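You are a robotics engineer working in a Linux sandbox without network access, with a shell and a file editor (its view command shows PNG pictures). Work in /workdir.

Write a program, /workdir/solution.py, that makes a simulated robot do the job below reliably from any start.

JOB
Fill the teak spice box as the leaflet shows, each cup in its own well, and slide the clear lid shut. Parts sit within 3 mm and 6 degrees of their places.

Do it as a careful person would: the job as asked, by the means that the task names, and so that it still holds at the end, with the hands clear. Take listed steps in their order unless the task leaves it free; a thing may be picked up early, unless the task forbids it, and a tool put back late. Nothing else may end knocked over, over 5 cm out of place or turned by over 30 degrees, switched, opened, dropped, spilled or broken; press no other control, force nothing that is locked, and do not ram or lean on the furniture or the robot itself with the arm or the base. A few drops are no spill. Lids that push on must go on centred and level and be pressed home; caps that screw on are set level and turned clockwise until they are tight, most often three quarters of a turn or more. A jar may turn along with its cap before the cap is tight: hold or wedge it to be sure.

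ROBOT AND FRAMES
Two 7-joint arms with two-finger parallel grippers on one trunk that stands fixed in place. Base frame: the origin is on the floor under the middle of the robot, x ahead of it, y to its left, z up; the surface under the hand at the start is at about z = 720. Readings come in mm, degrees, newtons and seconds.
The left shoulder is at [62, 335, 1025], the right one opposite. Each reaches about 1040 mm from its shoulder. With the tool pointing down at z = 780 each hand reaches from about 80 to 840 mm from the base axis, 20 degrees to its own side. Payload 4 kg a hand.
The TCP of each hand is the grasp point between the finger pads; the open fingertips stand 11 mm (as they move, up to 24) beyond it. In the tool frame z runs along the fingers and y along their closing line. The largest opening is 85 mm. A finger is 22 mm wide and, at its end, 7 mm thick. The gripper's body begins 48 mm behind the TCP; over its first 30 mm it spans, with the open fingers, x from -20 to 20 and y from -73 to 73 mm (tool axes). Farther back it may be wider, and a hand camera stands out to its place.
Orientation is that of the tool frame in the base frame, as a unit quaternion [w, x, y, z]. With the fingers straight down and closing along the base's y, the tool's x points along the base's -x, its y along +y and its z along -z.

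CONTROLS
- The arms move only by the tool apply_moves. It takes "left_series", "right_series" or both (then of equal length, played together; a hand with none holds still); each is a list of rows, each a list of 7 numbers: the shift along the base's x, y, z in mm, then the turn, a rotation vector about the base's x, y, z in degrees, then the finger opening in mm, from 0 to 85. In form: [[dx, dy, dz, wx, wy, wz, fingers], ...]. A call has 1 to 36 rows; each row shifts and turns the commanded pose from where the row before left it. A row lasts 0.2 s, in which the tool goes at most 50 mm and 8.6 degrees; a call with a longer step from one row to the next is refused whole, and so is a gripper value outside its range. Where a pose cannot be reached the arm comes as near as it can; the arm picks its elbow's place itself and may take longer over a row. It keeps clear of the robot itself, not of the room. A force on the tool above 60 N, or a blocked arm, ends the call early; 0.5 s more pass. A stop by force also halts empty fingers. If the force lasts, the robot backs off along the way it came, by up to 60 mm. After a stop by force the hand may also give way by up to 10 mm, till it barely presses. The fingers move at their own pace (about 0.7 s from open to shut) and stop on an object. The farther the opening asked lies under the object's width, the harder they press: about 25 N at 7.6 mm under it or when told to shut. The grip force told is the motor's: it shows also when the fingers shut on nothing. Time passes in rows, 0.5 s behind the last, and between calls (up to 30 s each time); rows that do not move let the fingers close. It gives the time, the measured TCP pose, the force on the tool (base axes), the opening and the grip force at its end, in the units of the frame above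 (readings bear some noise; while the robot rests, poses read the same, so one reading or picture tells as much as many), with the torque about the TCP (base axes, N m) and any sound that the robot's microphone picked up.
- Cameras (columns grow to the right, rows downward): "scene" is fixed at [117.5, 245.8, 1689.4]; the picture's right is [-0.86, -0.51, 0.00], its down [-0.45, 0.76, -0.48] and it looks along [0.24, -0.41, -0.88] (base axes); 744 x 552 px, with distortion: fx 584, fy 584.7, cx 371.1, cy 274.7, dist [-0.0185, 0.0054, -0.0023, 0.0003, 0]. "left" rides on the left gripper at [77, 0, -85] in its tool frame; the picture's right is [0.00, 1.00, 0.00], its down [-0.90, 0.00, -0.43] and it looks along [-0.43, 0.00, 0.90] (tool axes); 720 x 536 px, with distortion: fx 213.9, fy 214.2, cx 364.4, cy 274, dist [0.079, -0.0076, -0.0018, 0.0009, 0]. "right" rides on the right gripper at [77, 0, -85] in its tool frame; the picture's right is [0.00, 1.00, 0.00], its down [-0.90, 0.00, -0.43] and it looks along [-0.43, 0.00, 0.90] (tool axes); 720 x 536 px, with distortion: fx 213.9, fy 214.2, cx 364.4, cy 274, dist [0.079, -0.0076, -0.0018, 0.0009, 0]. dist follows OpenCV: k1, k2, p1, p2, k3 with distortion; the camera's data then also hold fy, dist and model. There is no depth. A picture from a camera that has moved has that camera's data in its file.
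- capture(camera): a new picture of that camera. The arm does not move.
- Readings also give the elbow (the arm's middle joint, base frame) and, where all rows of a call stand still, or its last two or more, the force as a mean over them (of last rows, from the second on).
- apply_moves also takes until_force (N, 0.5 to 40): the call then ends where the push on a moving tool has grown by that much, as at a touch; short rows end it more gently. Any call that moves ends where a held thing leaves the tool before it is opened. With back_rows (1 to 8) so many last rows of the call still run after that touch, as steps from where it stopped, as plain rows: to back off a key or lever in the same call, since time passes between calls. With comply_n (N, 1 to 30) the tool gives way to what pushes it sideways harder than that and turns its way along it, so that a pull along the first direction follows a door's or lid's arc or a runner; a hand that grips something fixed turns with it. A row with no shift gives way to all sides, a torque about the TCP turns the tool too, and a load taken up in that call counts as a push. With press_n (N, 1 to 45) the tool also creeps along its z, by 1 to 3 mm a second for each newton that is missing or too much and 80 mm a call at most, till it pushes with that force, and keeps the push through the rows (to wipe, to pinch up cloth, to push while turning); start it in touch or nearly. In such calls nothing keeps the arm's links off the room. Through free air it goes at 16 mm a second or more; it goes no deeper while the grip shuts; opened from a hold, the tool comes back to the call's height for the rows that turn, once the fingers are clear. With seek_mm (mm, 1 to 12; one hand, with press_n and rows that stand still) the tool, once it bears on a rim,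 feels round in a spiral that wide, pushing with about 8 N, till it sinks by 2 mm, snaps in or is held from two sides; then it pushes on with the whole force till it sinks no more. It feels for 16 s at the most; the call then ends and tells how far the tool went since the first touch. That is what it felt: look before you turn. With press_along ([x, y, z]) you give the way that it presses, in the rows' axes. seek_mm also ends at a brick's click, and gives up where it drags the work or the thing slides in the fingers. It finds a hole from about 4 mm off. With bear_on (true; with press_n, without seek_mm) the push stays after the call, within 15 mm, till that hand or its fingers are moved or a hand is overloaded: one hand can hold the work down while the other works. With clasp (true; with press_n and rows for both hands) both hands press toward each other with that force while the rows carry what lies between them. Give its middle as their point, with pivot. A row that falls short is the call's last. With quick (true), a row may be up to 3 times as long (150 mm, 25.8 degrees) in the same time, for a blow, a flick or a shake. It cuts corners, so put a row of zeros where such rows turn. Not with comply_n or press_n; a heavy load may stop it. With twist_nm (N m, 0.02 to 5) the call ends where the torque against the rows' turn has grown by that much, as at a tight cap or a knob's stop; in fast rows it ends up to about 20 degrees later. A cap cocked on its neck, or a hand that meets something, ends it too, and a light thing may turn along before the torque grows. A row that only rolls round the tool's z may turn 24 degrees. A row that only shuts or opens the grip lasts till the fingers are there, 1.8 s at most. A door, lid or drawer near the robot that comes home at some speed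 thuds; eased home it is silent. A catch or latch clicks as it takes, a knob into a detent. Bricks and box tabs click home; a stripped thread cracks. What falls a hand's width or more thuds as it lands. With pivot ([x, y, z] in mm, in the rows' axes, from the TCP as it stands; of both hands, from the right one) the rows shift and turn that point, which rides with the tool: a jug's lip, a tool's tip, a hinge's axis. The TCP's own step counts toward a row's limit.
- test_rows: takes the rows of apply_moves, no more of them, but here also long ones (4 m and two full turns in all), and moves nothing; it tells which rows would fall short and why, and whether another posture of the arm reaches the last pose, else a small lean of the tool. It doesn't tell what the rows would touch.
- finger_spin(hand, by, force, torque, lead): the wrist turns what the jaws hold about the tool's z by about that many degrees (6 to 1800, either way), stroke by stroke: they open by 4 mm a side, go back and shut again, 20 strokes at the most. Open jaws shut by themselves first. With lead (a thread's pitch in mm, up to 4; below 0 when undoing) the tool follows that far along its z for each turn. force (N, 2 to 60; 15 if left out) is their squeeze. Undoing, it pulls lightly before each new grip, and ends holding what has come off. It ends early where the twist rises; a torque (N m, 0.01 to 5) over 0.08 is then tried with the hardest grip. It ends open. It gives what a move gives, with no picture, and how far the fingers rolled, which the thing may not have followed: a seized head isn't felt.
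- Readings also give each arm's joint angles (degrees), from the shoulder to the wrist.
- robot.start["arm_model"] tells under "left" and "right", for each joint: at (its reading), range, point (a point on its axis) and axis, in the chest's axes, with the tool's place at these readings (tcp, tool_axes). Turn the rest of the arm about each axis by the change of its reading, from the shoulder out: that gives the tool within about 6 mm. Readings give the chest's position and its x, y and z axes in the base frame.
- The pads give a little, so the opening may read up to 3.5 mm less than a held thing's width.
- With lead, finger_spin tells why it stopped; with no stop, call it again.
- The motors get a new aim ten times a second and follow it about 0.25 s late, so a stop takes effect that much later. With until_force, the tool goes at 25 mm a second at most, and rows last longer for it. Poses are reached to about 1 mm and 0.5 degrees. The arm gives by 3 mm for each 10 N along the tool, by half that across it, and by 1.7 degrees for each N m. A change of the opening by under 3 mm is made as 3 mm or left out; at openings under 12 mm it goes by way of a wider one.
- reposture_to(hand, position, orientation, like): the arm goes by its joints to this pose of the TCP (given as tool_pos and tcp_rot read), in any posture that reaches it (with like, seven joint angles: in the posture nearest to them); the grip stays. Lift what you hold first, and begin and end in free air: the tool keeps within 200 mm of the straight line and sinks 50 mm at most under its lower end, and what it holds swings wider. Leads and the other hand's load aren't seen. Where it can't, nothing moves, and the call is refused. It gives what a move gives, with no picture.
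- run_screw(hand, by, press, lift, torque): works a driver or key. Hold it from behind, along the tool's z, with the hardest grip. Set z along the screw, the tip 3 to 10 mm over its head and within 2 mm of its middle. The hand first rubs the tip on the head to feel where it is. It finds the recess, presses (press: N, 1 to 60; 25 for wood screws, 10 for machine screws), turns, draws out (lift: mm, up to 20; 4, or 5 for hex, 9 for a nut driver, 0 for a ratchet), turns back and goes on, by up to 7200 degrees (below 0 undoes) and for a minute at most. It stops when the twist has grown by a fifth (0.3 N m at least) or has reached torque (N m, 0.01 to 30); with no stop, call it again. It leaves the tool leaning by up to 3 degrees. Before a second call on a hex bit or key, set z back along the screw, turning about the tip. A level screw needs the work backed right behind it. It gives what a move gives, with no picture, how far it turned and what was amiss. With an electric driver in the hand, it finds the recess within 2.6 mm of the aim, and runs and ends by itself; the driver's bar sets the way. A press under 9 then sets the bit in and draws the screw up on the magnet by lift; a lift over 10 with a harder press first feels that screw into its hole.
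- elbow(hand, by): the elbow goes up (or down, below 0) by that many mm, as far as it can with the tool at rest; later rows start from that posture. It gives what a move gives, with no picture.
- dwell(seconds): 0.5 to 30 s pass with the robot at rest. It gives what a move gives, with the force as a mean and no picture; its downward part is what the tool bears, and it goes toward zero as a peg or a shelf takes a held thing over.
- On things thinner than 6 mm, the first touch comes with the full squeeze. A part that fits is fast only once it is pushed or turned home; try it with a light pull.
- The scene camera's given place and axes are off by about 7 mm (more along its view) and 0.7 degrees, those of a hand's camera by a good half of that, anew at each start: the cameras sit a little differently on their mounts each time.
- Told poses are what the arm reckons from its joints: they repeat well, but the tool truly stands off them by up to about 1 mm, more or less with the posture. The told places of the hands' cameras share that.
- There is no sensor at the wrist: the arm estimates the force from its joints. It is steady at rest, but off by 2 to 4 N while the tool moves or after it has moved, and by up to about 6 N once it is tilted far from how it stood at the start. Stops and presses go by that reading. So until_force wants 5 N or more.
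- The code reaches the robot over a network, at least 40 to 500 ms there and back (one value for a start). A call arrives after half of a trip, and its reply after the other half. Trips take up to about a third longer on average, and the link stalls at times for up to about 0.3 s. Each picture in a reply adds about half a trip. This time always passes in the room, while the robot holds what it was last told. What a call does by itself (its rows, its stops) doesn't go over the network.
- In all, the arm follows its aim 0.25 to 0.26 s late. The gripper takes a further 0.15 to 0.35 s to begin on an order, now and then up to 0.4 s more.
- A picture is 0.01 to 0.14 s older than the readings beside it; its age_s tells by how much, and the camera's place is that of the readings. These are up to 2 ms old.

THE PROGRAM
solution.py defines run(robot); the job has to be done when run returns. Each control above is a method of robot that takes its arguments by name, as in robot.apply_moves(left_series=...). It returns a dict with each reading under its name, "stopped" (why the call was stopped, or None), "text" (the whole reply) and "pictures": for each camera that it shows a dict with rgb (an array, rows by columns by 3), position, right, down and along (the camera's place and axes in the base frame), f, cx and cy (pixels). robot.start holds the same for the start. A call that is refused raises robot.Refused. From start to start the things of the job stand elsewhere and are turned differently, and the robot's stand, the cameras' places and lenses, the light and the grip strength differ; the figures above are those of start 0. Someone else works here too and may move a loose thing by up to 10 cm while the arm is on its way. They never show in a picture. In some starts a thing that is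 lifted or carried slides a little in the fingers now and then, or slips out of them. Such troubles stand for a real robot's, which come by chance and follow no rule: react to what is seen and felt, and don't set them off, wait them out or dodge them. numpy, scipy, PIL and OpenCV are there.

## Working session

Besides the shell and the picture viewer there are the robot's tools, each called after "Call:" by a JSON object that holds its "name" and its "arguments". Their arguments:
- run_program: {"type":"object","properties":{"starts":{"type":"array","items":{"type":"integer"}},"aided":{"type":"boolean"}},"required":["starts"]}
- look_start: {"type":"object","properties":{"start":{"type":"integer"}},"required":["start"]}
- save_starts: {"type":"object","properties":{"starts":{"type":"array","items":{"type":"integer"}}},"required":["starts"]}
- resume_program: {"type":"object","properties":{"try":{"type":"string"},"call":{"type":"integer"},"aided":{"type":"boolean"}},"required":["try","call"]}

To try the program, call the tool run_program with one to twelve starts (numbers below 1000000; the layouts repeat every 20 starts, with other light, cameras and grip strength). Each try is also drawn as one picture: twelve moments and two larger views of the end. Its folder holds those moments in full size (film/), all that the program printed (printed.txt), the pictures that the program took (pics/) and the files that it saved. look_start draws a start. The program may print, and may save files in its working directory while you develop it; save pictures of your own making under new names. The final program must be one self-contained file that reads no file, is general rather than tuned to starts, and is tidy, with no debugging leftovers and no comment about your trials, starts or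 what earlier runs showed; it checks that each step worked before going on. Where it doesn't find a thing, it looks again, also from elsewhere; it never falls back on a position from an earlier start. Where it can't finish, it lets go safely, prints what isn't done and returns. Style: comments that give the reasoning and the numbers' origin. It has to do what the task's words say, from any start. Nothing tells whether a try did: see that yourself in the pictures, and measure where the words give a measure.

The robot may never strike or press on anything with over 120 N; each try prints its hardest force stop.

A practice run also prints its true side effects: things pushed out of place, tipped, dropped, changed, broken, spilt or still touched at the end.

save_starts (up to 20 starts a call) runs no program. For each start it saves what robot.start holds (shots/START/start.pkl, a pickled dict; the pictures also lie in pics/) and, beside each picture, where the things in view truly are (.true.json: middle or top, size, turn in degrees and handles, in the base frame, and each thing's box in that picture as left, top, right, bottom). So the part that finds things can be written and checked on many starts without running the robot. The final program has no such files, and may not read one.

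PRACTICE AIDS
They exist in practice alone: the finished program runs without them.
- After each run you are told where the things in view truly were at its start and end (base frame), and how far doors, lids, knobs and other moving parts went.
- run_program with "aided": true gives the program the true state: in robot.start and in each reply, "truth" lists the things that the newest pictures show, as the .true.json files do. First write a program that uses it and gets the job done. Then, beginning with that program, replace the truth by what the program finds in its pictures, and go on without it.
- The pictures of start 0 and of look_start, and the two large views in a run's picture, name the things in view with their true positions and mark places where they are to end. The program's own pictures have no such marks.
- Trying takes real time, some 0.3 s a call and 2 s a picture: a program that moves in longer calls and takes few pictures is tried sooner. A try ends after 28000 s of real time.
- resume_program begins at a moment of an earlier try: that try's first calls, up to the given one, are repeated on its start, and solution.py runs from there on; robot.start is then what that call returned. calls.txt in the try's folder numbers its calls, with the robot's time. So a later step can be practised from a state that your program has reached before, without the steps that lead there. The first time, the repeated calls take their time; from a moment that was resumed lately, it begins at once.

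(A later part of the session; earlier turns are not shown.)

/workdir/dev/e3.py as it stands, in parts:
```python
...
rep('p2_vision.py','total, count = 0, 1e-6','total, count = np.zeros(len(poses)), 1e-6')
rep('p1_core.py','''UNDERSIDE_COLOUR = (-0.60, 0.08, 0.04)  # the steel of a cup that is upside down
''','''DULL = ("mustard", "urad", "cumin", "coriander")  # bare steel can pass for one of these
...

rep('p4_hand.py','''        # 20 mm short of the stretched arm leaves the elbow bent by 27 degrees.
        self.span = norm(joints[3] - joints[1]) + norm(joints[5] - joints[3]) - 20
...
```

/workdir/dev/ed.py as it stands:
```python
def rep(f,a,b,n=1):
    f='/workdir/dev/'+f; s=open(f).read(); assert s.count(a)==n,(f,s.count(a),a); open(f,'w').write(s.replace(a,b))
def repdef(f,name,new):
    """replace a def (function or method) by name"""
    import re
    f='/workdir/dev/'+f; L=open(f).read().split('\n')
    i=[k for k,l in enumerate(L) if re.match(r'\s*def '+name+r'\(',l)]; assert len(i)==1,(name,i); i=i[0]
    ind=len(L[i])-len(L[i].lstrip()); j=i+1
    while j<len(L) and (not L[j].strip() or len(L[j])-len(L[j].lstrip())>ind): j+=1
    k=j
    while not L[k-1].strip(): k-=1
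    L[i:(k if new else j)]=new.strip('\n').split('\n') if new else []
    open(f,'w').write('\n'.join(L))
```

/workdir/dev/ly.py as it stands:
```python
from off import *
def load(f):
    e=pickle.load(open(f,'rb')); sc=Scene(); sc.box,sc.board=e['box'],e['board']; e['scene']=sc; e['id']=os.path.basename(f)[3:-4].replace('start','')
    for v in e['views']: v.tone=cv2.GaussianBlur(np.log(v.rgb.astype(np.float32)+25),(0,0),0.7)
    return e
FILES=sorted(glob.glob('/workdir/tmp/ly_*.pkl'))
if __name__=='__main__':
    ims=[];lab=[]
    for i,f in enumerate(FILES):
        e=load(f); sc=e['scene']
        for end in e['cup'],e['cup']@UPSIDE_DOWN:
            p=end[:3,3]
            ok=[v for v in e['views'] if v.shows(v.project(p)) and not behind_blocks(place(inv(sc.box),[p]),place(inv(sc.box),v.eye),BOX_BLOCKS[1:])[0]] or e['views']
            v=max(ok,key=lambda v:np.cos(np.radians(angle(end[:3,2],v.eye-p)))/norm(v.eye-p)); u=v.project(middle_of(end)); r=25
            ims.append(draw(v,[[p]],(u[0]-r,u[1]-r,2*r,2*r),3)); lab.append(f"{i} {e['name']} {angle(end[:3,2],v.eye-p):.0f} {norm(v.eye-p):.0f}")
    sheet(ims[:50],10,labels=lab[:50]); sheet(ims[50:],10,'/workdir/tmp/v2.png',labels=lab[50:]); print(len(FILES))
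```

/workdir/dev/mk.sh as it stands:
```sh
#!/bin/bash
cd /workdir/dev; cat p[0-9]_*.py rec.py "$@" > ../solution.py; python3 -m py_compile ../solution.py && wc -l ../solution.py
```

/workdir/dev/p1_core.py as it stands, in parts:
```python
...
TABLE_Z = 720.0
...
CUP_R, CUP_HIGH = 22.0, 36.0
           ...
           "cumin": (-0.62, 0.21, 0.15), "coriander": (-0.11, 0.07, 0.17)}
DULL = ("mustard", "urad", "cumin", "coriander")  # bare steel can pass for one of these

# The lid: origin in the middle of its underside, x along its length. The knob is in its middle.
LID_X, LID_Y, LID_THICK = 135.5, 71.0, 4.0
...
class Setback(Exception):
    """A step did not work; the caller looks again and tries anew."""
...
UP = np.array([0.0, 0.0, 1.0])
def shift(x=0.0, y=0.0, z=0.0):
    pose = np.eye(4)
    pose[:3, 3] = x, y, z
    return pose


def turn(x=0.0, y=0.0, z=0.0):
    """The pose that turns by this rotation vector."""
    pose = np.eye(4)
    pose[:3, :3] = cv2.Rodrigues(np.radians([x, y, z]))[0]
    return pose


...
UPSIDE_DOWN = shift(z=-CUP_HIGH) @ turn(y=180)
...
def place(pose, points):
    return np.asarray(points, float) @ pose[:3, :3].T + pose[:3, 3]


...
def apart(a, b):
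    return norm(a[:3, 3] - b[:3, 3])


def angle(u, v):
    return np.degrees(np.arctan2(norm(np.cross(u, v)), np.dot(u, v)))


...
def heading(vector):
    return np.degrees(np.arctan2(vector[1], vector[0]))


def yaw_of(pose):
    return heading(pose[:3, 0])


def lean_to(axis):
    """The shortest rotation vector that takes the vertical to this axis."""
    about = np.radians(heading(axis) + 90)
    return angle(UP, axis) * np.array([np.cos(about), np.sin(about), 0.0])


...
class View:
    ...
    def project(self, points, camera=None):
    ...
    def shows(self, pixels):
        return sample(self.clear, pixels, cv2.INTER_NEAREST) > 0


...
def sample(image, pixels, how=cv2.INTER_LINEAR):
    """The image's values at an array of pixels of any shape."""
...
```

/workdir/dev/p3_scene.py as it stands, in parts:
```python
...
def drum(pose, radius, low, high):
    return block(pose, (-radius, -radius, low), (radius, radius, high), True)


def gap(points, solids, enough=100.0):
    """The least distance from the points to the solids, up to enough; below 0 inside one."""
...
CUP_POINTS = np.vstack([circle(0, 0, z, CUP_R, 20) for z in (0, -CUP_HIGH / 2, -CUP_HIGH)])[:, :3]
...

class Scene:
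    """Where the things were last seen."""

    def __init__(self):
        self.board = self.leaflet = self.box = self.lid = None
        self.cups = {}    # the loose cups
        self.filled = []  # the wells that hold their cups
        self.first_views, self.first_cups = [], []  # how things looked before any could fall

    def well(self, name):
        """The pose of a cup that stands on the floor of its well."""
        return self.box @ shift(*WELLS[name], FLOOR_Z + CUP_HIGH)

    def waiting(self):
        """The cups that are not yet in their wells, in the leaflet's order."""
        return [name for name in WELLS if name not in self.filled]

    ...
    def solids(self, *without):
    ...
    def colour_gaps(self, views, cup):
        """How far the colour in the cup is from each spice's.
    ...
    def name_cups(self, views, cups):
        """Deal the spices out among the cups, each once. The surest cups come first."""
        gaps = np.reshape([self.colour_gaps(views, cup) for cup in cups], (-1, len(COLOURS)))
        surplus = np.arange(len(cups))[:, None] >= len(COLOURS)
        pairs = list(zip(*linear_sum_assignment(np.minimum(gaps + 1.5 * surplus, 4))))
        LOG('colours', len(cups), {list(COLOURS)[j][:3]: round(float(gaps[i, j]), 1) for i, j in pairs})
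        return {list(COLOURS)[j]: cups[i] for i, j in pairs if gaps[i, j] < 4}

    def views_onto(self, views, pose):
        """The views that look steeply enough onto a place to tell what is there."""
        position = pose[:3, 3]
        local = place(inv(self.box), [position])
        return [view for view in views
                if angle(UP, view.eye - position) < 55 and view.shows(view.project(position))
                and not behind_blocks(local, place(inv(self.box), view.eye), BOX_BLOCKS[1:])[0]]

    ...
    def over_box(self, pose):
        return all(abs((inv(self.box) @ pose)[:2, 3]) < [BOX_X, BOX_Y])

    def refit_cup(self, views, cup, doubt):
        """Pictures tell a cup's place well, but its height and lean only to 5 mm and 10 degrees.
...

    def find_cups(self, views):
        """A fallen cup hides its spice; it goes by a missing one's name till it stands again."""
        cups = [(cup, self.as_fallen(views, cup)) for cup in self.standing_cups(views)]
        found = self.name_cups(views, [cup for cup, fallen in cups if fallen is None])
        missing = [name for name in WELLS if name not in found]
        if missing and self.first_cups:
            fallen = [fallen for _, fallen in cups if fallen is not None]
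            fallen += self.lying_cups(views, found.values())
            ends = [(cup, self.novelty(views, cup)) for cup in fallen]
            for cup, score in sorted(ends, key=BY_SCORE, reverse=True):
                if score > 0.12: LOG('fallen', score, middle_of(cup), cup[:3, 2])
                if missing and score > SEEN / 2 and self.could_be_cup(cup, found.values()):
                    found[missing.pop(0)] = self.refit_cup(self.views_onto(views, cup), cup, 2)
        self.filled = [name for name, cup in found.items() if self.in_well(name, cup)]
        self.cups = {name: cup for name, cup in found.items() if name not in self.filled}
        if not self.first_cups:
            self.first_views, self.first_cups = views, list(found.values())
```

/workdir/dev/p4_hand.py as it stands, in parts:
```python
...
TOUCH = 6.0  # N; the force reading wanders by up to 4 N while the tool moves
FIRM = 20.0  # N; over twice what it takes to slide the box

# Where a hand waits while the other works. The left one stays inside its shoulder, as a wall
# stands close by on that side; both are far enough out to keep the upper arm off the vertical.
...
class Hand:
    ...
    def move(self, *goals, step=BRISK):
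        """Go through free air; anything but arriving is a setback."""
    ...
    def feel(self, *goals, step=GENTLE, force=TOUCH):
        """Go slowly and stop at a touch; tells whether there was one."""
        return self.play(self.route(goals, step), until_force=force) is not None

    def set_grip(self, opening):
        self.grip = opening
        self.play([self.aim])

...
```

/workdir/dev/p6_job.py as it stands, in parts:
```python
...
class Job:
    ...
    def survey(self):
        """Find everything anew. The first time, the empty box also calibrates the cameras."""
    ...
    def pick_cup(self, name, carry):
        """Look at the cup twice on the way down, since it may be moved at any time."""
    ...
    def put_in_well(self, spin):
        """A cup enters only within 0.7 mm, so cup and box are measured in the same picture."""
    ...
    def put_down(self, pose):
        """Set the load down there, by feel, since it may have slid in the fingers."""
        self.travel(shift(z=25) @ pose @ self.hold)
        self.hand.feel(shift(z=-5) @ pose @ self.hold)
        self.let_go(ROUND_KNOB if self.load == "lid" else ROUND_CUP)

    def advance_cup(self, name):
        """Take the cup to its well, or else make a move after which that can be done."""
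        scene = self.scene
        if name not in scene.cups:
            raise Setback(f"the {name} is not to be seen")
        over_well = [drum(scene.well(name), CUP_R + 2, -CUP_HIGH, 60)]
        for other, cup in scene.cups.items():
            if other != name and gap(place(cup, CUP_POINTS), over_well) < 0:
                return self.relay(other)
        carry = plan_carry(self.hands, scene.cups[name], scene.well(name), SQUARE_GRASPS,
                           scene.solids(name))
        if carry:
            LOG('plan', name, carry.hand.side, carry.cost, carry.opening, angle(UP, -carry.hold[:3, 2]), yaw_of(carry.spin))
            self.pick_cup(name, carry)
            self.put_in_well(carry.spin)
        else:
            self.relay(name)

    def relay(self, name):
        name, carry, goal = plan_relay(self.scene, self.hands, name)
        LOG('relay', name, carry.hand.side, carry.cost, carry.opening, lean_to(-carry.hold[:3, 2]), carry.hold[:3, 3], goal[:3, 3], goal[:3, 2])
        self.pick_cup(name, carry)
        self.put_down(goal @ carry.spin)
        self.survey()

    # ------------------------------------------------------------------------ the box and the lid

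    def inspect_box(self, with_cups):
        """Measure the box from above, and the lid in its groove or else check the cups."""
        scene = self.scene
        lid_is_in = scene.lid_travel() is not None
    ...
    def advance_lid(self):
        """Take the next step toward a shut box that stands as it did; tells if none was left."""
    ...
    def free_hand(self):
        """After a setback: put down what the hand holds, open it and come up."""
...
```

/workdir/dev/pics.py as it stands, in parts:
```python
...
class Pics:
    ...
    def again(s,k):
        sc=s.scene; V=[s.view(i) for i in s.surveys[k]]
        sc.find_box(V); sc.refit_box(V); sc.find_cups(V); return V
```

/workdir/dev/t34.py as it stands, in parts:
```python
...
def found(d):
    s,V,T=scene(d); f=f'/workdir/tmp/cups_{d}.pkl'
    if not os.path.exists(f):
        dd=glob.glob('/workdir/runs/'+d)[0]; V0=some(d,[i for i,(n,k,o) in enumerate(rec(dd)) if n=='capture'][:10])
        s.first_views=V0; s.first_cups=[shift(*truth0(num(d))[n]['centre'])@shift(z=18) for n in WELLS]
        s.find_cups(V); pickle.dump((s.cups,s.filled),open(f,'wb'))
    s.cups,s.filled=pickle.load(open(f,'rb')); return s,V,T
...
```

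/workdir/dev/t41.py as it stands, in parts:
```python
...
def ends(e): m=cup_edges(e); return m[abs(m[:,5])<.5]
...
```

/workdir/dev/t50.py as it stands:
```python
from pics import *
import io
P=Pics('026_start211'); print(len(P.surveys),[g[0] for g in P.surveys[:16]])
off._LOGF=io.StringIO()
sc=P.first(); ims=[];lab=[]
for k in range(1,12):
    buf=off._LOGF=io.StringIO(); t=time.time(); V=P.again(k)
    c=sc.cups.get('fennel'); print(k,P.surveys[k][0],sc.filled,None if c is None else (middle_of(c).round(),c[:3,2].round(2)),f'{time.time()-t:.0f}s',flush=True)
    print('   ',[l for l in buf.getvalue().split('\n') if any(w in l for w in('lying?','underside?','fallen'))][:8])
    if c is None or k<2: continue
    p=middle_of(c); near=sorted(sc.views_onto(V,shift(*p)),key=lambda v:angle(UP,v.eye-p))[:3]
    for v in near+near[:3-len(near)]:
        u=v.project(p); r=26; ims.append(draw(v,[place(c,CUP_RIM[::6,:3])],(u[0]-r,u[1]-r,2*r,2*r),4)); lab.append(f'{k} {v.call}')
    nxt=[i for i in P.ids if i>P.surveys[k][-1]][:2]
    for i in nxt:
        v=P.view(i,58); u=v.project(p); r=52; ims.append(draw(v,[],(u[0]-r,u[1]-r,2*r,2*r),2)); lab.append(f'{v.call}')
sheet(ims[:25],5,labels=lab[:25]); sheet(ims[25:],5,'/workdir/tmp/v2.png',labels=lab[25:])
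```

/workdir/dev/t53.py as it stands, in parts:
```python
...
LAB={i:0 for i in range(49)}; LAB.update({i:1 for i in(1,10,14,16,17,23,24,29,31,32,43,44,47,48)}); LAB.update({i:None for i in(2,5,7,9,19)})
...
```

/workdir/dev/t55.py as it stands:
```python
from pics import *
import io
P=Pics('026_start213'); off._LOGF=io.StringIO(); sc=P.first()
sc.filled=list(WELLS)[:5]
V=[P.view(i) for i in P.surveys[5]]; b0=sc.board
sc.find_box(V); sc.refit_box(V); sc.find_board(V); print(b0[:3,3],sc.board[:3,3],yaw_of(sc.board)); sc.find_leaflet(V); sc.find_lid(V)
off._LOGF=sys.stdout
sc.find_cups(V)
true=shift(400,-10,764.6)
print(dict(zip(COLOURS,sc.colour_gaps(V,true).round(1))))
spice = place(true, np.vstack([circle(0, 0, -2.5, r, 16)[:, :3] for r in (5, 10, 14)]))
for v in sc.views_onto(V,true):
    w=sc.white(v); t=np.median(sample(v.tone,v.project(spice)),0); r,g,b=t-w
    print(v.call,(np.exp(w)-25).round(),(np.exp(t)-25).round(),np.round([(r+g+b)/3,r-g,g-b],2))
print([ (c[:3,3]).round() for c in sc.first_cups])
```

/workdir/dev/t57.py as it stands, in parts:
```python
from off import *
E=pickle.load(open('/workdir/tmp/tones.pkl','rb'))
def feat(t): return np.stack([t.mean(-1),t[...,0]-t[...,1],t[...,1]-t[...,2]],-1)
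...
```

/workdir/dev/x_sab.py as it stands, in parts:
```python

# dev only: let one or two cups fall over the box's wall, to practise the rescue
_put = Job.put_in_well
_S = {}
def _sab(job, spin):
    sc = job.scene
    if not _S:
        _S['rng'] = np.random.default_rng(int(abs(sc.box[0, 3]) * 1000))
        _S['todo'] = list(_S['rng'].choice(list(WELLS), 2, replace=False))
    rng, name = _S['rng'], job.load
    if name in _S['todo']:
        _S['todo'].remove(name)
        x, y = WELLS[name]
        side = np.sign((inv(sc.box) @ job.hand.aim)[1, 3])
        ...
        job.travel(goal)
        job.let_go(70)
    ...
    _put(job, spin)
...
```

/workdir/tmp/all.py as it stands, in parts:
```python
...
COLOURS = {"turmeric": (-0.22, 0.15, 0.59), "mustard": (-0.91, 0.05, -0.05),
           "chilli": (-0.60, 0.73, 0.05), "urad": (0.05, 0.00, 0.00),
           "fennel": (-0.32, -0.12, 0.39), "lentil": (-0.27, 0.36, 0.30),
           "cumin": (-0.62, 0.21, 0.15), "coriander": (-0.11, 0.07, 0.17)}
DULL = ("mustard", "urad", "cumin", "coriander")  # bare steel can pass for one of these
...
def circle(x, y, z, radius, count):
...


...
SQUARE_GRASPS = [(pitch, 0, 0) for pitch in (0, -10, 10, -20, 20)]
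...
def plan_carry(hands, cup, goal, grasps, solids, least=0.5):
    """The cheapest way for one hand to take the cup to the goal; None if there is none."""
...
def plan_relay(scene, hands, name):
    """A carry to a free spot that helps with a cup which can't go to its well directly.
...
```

```bash
cd /workdir/dev; cat > t58.py <<'EOF'
from off import *
E=pickle.load(open('/workdir/tmp/tones.pkl','rb'))
def feat(t): return np.stack([t.mean(-1),t[...,0]-t[...,1],t[...,1]-t[...,2]],-1)
known=np.array([*COLOURS.values()]); scale=np.array([.15,.04,.04])+.15*abs(known)
for p in 50,35,25,10:
    bad=[];G=[];U=[];S=[]
    for e in E:
        f=feat(np.percentile(e['tones'][:,0]-e['tones'][:,1],p,axis=0))
        g=norm((f-known)/scale,axis=1); j=list(COLOURS).index(e['name']); v=e['lead']+.06*g.min()
        if e['tilt']<90:
            G.append(g[j]); m=np.delete(g,j).min()-g[j]
            if m<1: bad.append((e['run'][-8:],e['name'],len(e['tones']),round(g[j],1),list(COLOURS)[np.where(np.arange(8)==j,99,g).argmin()],round(m,1)))
            if not e['seated'] and list(COLOURS)[g.argmin()] in DULL and v>.075: S.append((round(v,2),e['name'],*f[1:].round(2)))
        elif not e['seated']: U.append((v,*f[1:],f[1]+f[2]))
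    print(p,np.percentile(G,[50,90,99,100]),len(bad),[' '.join(map(str,b)) for b in bad]); print('  under',np.min(U,0),np.max(U,0)); print('  stand',[' '.join(map(str,b)) for b in sorted(S)[::-1]])
EOF
python3 t58.py
```

```text
50 [0.34 0.75 1.45 2.32] 11 ['_start40 lentil 4 1.4 cumin 0.9', '_start40 lentil 6 1.3 cumin 1.0', '_start58 coriander 3 1.7 cumin 0.5', '_start25 lentil 4 1.5 cumin 0.8', '_start57 turmeric 6 2.3 coriander 0.1', '_start57 lentil 6 1.5 cumin 0.6', 'start105 lentil 4 1.8 cumin 0.3', 'start113 turmeric 5 2.1 coriander 0.7', 'start113 lentil 6 1.3 cumin 0.9', 'start113 lentil 7 1.8 cumin 0.0', '213 lentil 4 1.9 cumin 0.0']
  under [ 0.11 -0.03 -0.07 -0.1 ] [0.26 0.12 0.07 0.18]
  stand ['0.09 mustard 0.06 -0.06', '0.08 urad -0.03 -0.02', '0.08 cumin 0.2 0.15']
35 [0.37 0.91 1.57 2.06] 13 ['_start40 lentil 5 1.4 cumin 0.8', '_start40 lentil 4 1.4 cumin 1.0', '_start58 coriander 3 1.7 cumin 0.5', '_start25 lentil 4 1.5 cumin 0.8', '_start57 turmeric 6 2.1 coriander 0.9', '_start45 coriander 6 1.5 cumin 0.7', '_start50 coriander 5 1.6 cumin 0.7', 'start105 lentil 4 1.9 cumin 0.0', 'start110 coriander 5 1.5 cumin 0.7', 'start111 urad 5 1.6 coriander 0.4', 'start113 turmeric 5 2.0 coriander 0.8', 'start113 lentil 6 1.4 cumin 0.8', '213 lentil 4 1.9 cumin -0.1']
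  under [ 0.17 -0.02 -0.07 -0.09] [0.27 0.11 0.07 0.18]
  stand ['0.16 lentil 0.22 0.19', '0.1 coriander 0.12 0.22', '0.09 mustard 0.1 -0.02', '0.08 mustard 0.06 -0.06', '0.08 cumin 0.2 0.15']
25 [0.41 1.12 1.78 2.82] 15 ['_start40 lentil 5 1.5 cumin 0.7', '_start58 coriander 3 1.8 cumin 0.5', '_start45 coriander 6 1.6 cumin 0.5', '_start45 coriander 7 1.4 cumin 0.8', '_start50 coriander 5 2.0 cumin 0.2', '_start50 coriander 6 1.7 cumin 0.2', '_start54 urad 6 1.5 coriander 0.6', '_start75 urad 5 1.3 coriander 0.9', 'start105 lentil 4 1.6 cumin 0.4', 'start110 coriander 5 1.8 cumin 0.3', 'start111 urad 5 2.8 coriander -1.5', 'start113 turmeric 5 2.0 lentil 0.9', 'start113 lentil 6 1.5 cumin 0.7', 'start115 urad 5 1.6 coriander 0.6', '213 lentil 4 1.5 cumin 0.5']
  under [ 0.18 -0.01 -0.07 -0.08] [0.27 0.11 0.07 0.18]
  stand ['0.11 mustard 0.11 -0.01', '0.11 coriander 0.12 0.22', '0.1 coriander 0.1 0.21', '0.08 mustard 0.06 -0.06', '0.08 cumin 0.2 0.15', '0.08 coriander 0.09 0.19']
10 [0.57 1.52 2.32 3.77] 33 ['_start40 coriander 6 1.6 cumin 0.6', '_start40 coriander 6 1.5 cumin 0.7', '_start58 coriander 4 1.9 cumin 0.2', '_start58 coriander 3 1.8 cumin 0.5', '_start53 coriander 6 2.3 cumin -0.3', '_start45 coriander 5 1.4 cumin 0.8', '_start45 coriander 6 2.1 cumin -0.3', '_start45 coriander 7 2.0 cumin -0.1', '_start45 coriander 6 2.7 cumin -1.3', '_start47 urad 5 1.4 coriander 0.9', '_start47 urad 6 1.7 coriander 0.4', '_start48 coriander 6 1.4 cumin 0.8', '_start48 coriander 5 1.5 cumin 0.7', '_start50 coriander 5 2.9 cumin -0.9', '_start50 coriander 6 2.0 cumin -0.1', '_start50 coriander 5 2.4 cumin -0.3', '_start54 urad 5 2.2 coriander -0.4', '_start54 urad 6 1.8 coriander 0.2', '_start54 urad 5 1.8 coriander 0.1', '_start60 coriander 6 1.8 cumin 0.2', '_start60 coriander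 6 1.3 cumin 0.9', '_start60 coriander 6 1.7 cumin 0.4', '_start75 urad 5 1.8 coriander 0.2', '_start75 coriander 7 1.5 cumin 0.7', 'start110 coriander 5 2.9 cumin -1.0', 'start111 urad 5 3.8 coriander -2.4', 'start114 urad 5 1.8 coriander 0.1', 'start115 urad 5 1.9 coriander 0.2', 'start107 urad 5 1.4 coriander 0.9', 'start118 coriander 5 1.4 cumin 0.7', 'start118 urad 6 2.2 coriander 0.1', 'start118 coriander 5 1.8 cumin 0.1', 'start118 coriander 5 1.3 cumin 0.9']
  under [ 0.18 -0.   -0.06 -0.06] [0.28 0.12 0.09 0.21]
  stand ['0.12 coriander 0.13 0.21', '0.11 mustard 0.1 -0.0', '0.11 coriander 0.11 0.21', '0.1 urad -0.05 -0.02', '0.1 coriander 0.14 0.24', '0.1 coriander 0.12 0.22', '0.09 urad -0.06 -0.02', '0.09 cumin 0.27 0.17', '0.09 coriander 0.14 0.21', '0.09 coriander 0.12 0.22', '0.09 coriander 0.12 0.21', '0.09 coriander 0.12 0.2', '0.09 coriander 0.11 0.21', '0.09 coriander 0.11 0.2', '0.08 urad 0.02 0.01', '0.08 mustard 0.08 -0.01', '0.08 mustard 0.07 -0.02', '0.08 mustard 0.06 -0.02', '0.08 mustard 0.05 -0.01', '0.08 cumin 0.2 0.15', '0.08 coriander 0.11 0.21']
```

```bash
cd /workdir/dev; mkdir -p bak026; cp p[0-9]_*.py bak026/; grep -n "def as_fallen" -A26 p3_scene.py; grep -n "def pick_cup" -A38 p6_job.py; grep -n "hand.feel" p6_job.py
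```

```text
299:    def as_fallen(self, views, cup):
300-        """The true pose of a cup that only seems to stand; None if it does stand.
301-
302-        A lying one can pass for a leaning one, but then the lying model fits about as well, which
303-        it misses by 0.14 or more if the cup stands. One that is upside down has the same outline.
304-        """
305-        gap_to_spice, spice = min(zip(self.colour_gaps(views, cup), COLOURS))
306-        untouched = not self.first_cups or any(apart(cup, first) < 5 for first in self.first_cups)
307-        near = self.views_onto(views, cup)
308-        if untouched or spice not in DULL or any(self.in_well(name, cup) for name in self.filled):
309-            return None
310-        lying, score = lying_at(near, shift(*middle_of(cup) + UP * CUP_HIGH / 2), 30)
311-        LOG('lying?', score, max(score_of(near, model, cup) for model in (cup_edges, CUP_RIM)), (inv(self.box) @ cup)[:3, 3])
312-        standing = max(score_of(near, model, cup) for model in (cup_edges, CUP_RIM))
313-        if score > standing - np.interp(angle(UP, cup[:3, 2]), (15, 30), (0.05, 0.12)):
314-            return lying
315-        mouth, underside = (
316-            np.mean([search([view], model, cup, (1.5, 1.5, 1, 0, 0, 0), (2, 1, 0, 0), 60)[1]
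317-                     for view in near]) for model in (mouth_edges, underside_edges))
318-        LOG('underside?', spice, gap_to_spice, underside - mouth)
319-        # On an underside its own model leads by 0.05 to 0.2; a poor colour counts as well.
320-        return cup @ UPSIDE_DOWN if underside - mouth + 0.06 * gap_to_spice > 0.1 else None
321-
322-    def lying_cups(self, views, others):
323-        """Wherever a cup might be lying, on the table or in the box."""
324-        for z in np.array([TABLE_Z + 2, BOARD_Z + FLOOR_Z + 5]) + CUP_HIGH:
325-            for spot in sweep(views, LYING_CUP, z, WORK_AREA, 2.5, np.arange(0, 180, 15), 50):
122:    def pick_cup(self, name, carry):
123-        """Look at the cup twice on the way down, since it may be moved at any time."""
124-        hand, cup, views = carry.hand, carry.pick, []
125-        self.call_on(hand)
126-        hand.grip = carry.opening
127-        self.travel(shift(z=LOOK_HEIGHT) @ cup @ carry.hold)
128-        hand.raise_elbow()
129-        tips = place(cup @ carry.hold, hand_points(carry.opening))[:, 2].min()
130-        clear = place(cup, CUP_POINTS)[:, 2].max() - tips
131-        for doubt, over in (5, 17), (2, 4):
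132-            views.append(hand.look())
133-            cup = self.scene.refit_cup(views, cup, doubt)
134-            LOG('cup refit', score_of(views[-1:], cup_edges, cup), (cup - carry.pick)[:3, 3], angle(UP, cup[:3, 2]))
135-            if score_of(views[-1:], cup_edges, cup) < SEEN - 0.07:
136-                raise Setback("the cup is not where it was")
137-            hand.move(backed_off(cup @ carry.hold, clear + over), step=LADEN)
138-        # In the box the fingers may rub on a wall; it gives way to them at 6 to 9 N.
139-        # Beside a lying cup a fingertip may meet the table just short of the grasp.
140-        grasp = cup @ carry.hold
141-        if hand.feel(grasp, force=2 * TOUCH if self.scene.over_box(cup) else TOUCH):
142-            short = apart(hand.pose, grasp)
143-            if short > 3.5:
144-                hand.failures.append(grasp)
145-                raise Setback("a finger met something on its way down")
146-            hand.move(backed_off(grasp, short + 1), step=GENTLE)
147-        hand.set_grip(SHUT)
148-        if not self.holds(name):
149-            hand.failures.append(grasp)
150-            raise Setback("the fingers did not close on the cup")
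151-        self.load, self.hold, self.scene.cups[name] = name, inv(cup) @ hand.aim, cup
152-        hand.move(backed_off(hand.aim, 15), step=GENTLE)
153-
154-    def put_in_well(self, spin):
155-        """A cup enters only within 0.7 mm, so cup and box are measured in the same picture."""
156-        hand, scene, name = self.hand, self.scene, self.load
157-        depth = TRAY_Z - FLOOR_Z
158-
159-        def over_well(height):
160-            return shift(z=height) @ scene.well(name) @ spin @ self.hold
141:        if hand.feel(grasp, force=2 * TOUCH if self.scene.over_box(cup) else TOUCH):
173:                if not hand.feel(over_well(height), over_well(depth + 4)):
174:                    hand.feel(over_well(-2), step=GENTLE / 2)
195:        self.hand.feel(shift(z=-5) @ pose @ self.hold)
252:        if hand.feel(tools[0]) or hand.play(tools[1:], until_force=FIRM):
270:        if hand.feel(lid @ hold):
300:            if not hand.feel(*(self.lid_at(x, 4) for x in (self.held_lid()[0], LID_AT_LIPS + 8))):
306:            hand.feel(self.lid_at(LID_AT_LIPS + 8, -1), self.lid_at(LID_AT_LIPS - 15, -1),
328:            hand.feel(self.lid_at(max(x - 120, LID_SHUT + 8), 0.6), force=float(force))
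331:        hand.feel(self.lid_at(LID_SHUT - 3, 0.6), step=1.5)
371:            hand.feel(shift(*(LID_AHEAD - x) * scene.box[:3, 0]) @ hand.aim, force=FIRM)
385:                    hand.feel(shift(z=TABLE_Z - hand.aim[2, 3]) @ hand.aim)
```

```bash
cd /workdir/dev; python3 - <<'EOF'
from ed import *
# ---- colours
repdef('p3_scene.py','colour_gaps','''
    def colour_in(self, views, cup):
        """The colour of what shows in the cup, against the board; infinite if no view shows it."""
        tones = []
        for view in self.views_onto(views, cup):
            spice, white = view.tone_at(place(cup, SPICE_POINTS)), self.white(view)
            steep = angle(cup[:3, 2], view.eye - cup[:3, 3]) < 65
            if steep and spice is not None and white is not None:
                tones.append(spice - white)
        return colour_of(tones) if tones else np.full(3, np.inf)
''')
rep('p3_scene.py','gaps = np.reshape([self.colour_gaps(views, cup) for cup in cups], (-1, len(COLOURS)))',
 'gaps = [spice_gaps(self.colour_in(views, cup)) for cup in cups]\n        gaps = np.reshape(gaps, (-1, len(COLOURS)))')
rep('p3_scene.py','''

class Scene:
''','''
SPICE_POINTS = np.vstack([circle(0, 0, -2.5, radius, 16)[:, :3] for radius in (5, 10, 14)])


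def colour_of(tones):
    """From several views' tones to the three measures of COLOURS; the median drops glare."""
    red, green, blue = np.median(tones, axis=0)
    return np.array([(red + green + blue) / 3, red - green, green - blue])


def spice_gaps(colour):
    """How far the colour is from each spice's.

    Light and shade move a colour by about 1 on this scale; two spices differ by 3 or more.
    """
    known = np.array([*COLOURS.values()])
    return norm((colour - known) / ([0.15, 0.04, 0.04] + 0.15 * abs(known)), axis=1)


class Scene:
''')
rep('p3_scene.py','''        self.first_views, self.first_cups = [], []  # how things looked before any could fall
''','''        self.first_views, self.first_cups = [], []  # how things looked before any could fall
        self.laid = None  # how a hand has just laid over a cup that was upside down
''')
rep('p3_scene.py','''        gap_to_spice, spice = min(zip(self.colour_gaps(views, cup), COLOURS))
''','''        colour = self.colour_in(views, cup)
        gap_to_spice, spice = min(zip(spice_gaps(colour), COLOURS))
''')
rep('p3_scene.py','''            return lying
        mouth, underside = (''','''            return lying
        if colour[1:].sum() > 0.25:  # an underside is grey: its red leads its blue by under 0.2
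            return None
        mouth, underside = (''')
rep('p3_scene.py','''    def find_cups(self, views):
''','''    def unlike_underside(self, views, cup):
        """How little the end that this pose takes for a lying cup's mouth looks like a mirror.

        An underside shows the ground before it and gets under 2, a spice mostly over 3. An end
        that no view shows is put between the two.
        """
        foot = shift(*cup[:2, 3], place(cup, CUP_POINTS)[:, 2].min()) @ turn(z=heading(cup[:3, 2]))
        before = place(foot, np.mgrid[10:31:5, -20:21:5, 0:1].reshape(3, -1).T)
        tones = []
        for view in self.views_onto(views, cup):
            end, ground = view.tone_at(place(cup, 0.7 * SPICE_POINTS)), view.tone_at(before)
            faces = angle(cup[:3, 2], view.eye - cup[:3, 3]) < 80
            if faces and end is not None and ground is not None:
                tones.append(end - ground)
        return norm((colour_of(tones) - MIRRORED) / (0.15, 0.04, 0.06)) if tones else 2.5

    def right_way_round(self, views, cup):
        """A lying cup has much the same outline either way, so the ends have to tell its mouth.
        If they mislead, it gets stood upside down; how it is then laid over leaves no doubt."""
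        if abs(cup[2, 2]) > 0.7:
            return cup
        ways = cup, cup @ UPSIDE_DOWN
        if self.laid is not None and apart(cup, self.laid) < 80:
            for way in ways:
                if angle(way[:3, 2], self.laid[:3, 2]) < 45:
                    return way
        LOG('ends', [self.unlike_underside(views, way) for way in ways])
        return max(ways, key=lambda way: self.unlike_underside(views, way))

    def find_cups(self, views):
''')
rep('p3_scene.py','''                    found[missing.pop(0)] = self.refit_cup(''','''                    cup = self.right_way_round(views, cup)
                    found[missing.pop(0)] = self.refit_cup(''')
rep('p1_core.py','''DULL = ("mustard", "urad", "cumin", "coriander")  # bare steel can pass for one of these
''','''DULL = ("mustard", "urad", "cumin", "coriander")  # bare steel can pass for one of these
MIRRORED = (-0.33, 0.06, 0.06)  # what shows in the steel, against the same thing seen directly
''')
# ---- hand
rep('p4_hand.py','''    def set_grip(self, opening):
''','''    def approach(self, goal, force=TOUCH):
        """Feel the way to the goal; gives how far short of it a touch has stopped the tool.
        The reading's wander alone passes for a touch now and then, but hardly twice running."""
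        touched = self.feel(goal, force=force)
        if touched and apart(self.pose, goal) > NEARLY:
            LOG('second feel', apart(self.pose, goal), self.force)
            touched = self.feel(goal, force=force)
        return apart(self.pose, goal) if touched else 0.0

    def set_grip(self, opening):
''')
rep('p4_hand.py','''FIRM = 20.0  # N; over twice what it takes to slide the box
''','''FIRM = 20.0  # N; over twice what it takes to slide the box
NEARLY = 3.5  # mm; so far short of a grasp, the pads still cover enough of a cup
''')
# ---- job
rep('p6_job.py','''        if hand.feel(grasp, force=2 * TOUCH if self.scene.over_box(cup) else TOUCH):
            short = apart(hand.pose, grasp)
            if short > 3.5:
                hand.failures.append(grasp)
                raise Setback("a finger met something on its way down")
            hand.move(''','''        short = hand.approach(grasp, 2 * TOUCH if self.scene.over_box(cup) else TOUCH)
        if short > NEARLY:
            hand.failures.append(grasp)
            raise Setback("a finger met something on its way down")
        if short:
            hand.move(''')
rep('p6_job.py','self.hand.feel(shift(z=-5) @ pose @ self.hold)','self.hand.approach(shift(z=-5) @ pose @ self.hold)')
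rep('p6_job.py','if hand.feel(tools[0]) or','if hand.approach(tools[0]) or')
rep('p6_job.py','if hand.feel(lid @ hold):','if hand.approach(lid @ hold):')
rep('p6_job.py','hand.feel(shift(z=TABLE_Z - hand.aim[2, 3]) @ hand.aim)','hand.approach(shift(z=TABLE_Z - hand.aim[2, 3]) @ hand.aim)')
repdef('p6_job.py','advance_cup','''
    def advance_cup(self, name):
        """Take the cup to its well, or else make a move after which that can be done."""
        scene = self.scene
        if name not in scene.cups:
            raise Setback(f"the {name} is not to be seen")
        over_well = [drum(scene.well(name), CUP_R + 2, -CUP_HIGH, 60)]
        for other, cup in scene.cups.items():
            if other != name and gap(place(cup, CUP_POINTS), over_well) < 0:
                return self.relay(other)
        carry = plan_carry(self.hands, scene.cups[name], scene.well(name), SQUARE_GRASPS,
                           scene.solids(name))
        if not carry:
            return self.relay(name)
        LOG('plan', name, carry.hand.side, carry.cost, carry.opening, angle(UP, -carry.hold[:3, 2]), yaw_of(carry.spin))
        self.pick_cup(name, carry)
        return self.put_in_well(carry.spin)
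''')
repdef('p6_job.py','relay','''
    def relay(self, name):
        scene = self.scene
        name, carry, goal = plan_relay(scene, self.hands, name)
        LOG('relay', name, carry.hand.side, carry.cost, carry.opening, lean_to(-carry.hold[:3, 2]), carry.hold[:3, 3], goal[:3, 3], goal[:3, 2])
        was_upside_down = scene.cups[name][2, 2] < -0.7
        self.pick_cup(name, carry)
        scene.laid = None  # a cup that slips on the way may land either way round
        self.put_down(goal @ carry.spin)
        if was_upside_down:
            scene.laid = goal
''')
repdef('p6_job.py','work','''
    def go_on(self):
        """Follow the leaflet's steps as far as the last survey serves; tells if all are done."""
        scene, names = self.scene, self.scene.waiting()
        for name in names:
            self.advance_cup(name)
            if name not in scene.filled:
                return False
        for step in range(8):  # turn, shut, turn back and check, each perhaps twice
            self.inspect_box(with_cups=bool(names or step))  # else the survey has just seen them
            if self.advance_lid():
                return True
        return False

    def work(self):
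        """After any setback, and after a cup was set down outside its well, look at everything
        again. A fallen cup takes up to four such rounds; more than 24 mean that nothing helps."""
        for _ in range(24):
            try:
                if self.surveys:
                    self.free_hand()
                self.survey()
                if self.go_on():
                    return True
            except Setback as setback:
                LOG('SETBACK', setback)
                print(f"Setback: {setback}. Looking again.")
        return False
''')
EOF
grep -n "def shows" -B2 -A4 p[12]*.py; grep -n colour_gaps p[0-9]_*.py
```

```text
p1_core.py-232-        return pixels, along[..., ::-1] * [1, -1]
p1_core.py-233-
p1_core.py:234:    def shows(self, pixels):
p1_core.py-235-        return sample(self.clear, pixels, cv2.INTER_NEAREST) > 0
p1_core.py-236-
p1_core.py-237-
p1_core.py-238-def edge_directions(tone, half):
```

```bash
cd /workdir/dev; python3 - <<'EOF'
from ed import *
rep('p1_core.py','''        return sample(self.clear, pixels, cv2.INTER_NEAREST) > 0
''','''        return sample(self.clear, pixels, cv2.INTER_NEAREST) > 0

    def tone_at(self, points):
        """The median tone of a patch; None unless all of it is in sight."""
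        pixels = self.project(points)
        return np.median(sample(self.tone, pixels), axis=0) if self.shows(pixels).all() else None
''')
EOF
cat > t59.py <<'EOF'
from ly import *
import off,io
from t53 import LAB
off._LOGF=io.StringIO(); ok=0;n=0
for i,f in enumerate(FILES):
    if LAB[i] is None: continue
    e=load(f); sc=e['scene']; ends=[e['cup'],e['cup']@UPSIDE_DOWN]; r=sc.right_way_round(e['views'],e['cup'])
    good=np.allclose(r,ends[LAB[i]]); ok+=good; n+=1
    u=[round(float(sc.unlike_underside(e['views'],ends[k])),1) for k in(LAB[i],1-LAB[i])]
    print(i,e['name'],u,'' if good else 'WRONG',end=' | ')
print(ok,n)
EOF
python3 t59.py; python3 t55.py 2>&1| grep -v seated | head -8; python3 t50.py | grep -v "^    " | cut -c1-20,58-
```

```text
0 chilli [4.7, 2.1]  | 1 fennel [7.4, 2.5]  | 3 mustard [7.9, 6.1]  | 4 chilli [2.5, 2.5]  | 6 urad [2.5, 2.5]  | 8 turmeric [5.4, 1.5]  | 10 fennel [5.2, 2.5]  | 11 fennel [7.5, 0.3]  | 12 urad [2.5, 0.9]  | 13 urad [2.5, 0.9]  | 14 urad [0.9, 0.2]  | 15 mustard [2.5, 3.1] WRONG | 16 mustard [5.7, 0.3]  | 17 mustard [5.8, 0.6]  | 18 mustard [7.8, 0.6]  | 20 mustard [7.3, 2.1]  | 21 mustard [7.3, 1.6]  | 22 cumin [4.7, 0.6]  | 23 cumin [4.7, 0.6]  | 24 cumin [4.4, 2.5]  | 25 mustard [2.5, 1.9]  | 26 mustard [2.5, 1.9]  | 27 mustard [8.7, 0.2]  | 28 cumin [4.2, 0.7]  | 29 mustard [6.7, 2.5]  | 30 urad [2.9, 0.2]  | 31 urad [3.3, 0.7]  | 32 urad [2.5, 0.4]  | 33 urad [2.5, 2.5]  | 34 urad [2.5, 0.4]  | 35 urad [2.5, 3.9] WRONG | 36 urad [3.1, 0.9]  | 37 urad [2.6, 0.5]  | 38 coriander [3.6, 1.0]  | 39 urad [0.7, 1.1] WRONG | 40 urad [2.5, 1.1]  | 41 cumin [2.5, 0.9]  | 42 turmeric [2.5, 1.7]  | 43 fennel [6.5, 2.5]  | 44 fennel [6.3, 2.5]  | 45 fennel [2.5, 1.0]  | 46 fennel [7.3, 2.5]  | 47 fennel [7.4, 2.5]  | 48 fennel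 [6.0, 2.5]  | 41 44
[ 456.34 -236.71  728.6 ] [ 461.36 -236.75  728.6 ] -90.18059458760305
[0] cup 0.59 [402.3  -6.8 749.5] 12.71
[0] cup 0.49 [589.8  73.8 743.3] 11.45
[0] cup 0.41 [458.2 138.9 745.8] 6.08
[0] lying? 0.34 0.64 [   4.4 -173.    38. ]
[0] colours 8 {'tur': 0.9, 'mus': 0.5, 'chi': 0.4, 'ura': 0.4, 'fen': 0.3, 'len': 1.9, 'cum': 0.4, 'cor': 0.4}
Traceback (most recent call last):
  File "/workdir/dev/t55.py", line 10, in <module>
219 [5, 49, 173, 223588, 631, 676, 722, 767]
1 49 [] (array([333. 1.  ])) 11s
2 173 ['turmeric', '33., 149., 746.]), array([-0.02,  0.03,  1.  ])) 12s
3 223 ['turmeric', '32., 151., 745.]), array([-0.  ,  0.04,  1.  ])) 11s
4 267 ['turmeric', '74., 182., 742.]), array([-0.99, -0.13, -0.  ])) 22s
5 313 ['turmeric', '91.,  80., 742.]), array([ 0.71, -0.71, -0.  ])) 24s
6 361 ['turmeric', '95.,  85., 742.]), array([ 0.65, -0.76, -0.  ])) 23s
7 407 ['turmeric', '90.,  83., 738.]), array([ 0.,  0., -1.])) 23s
8 453 ['turmeric', '96.,  76., 742.]), array([0.72, 0.69, 0.  ])) 23s
9 501 ['turmeric', '88.,  81., 738.]), array([ 0.,  0., -1.])) 23s
10 543 ['turmeric', 293.,  78., 742.]), array([0.7 , 0.71, 0.  ])) 22s
11 588 ['turmeric', 288.,  80., 738.]), array([-0., -0., -1.])) 24s
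```

```bash
cd /workdir/dev; rm -rf ../runs/026_start211/pics/[2-9]???_* ../runs/026_start211/pics/1????_*; ./mk.sh x_sab.py
```

```text
1908 ../solution.py
```

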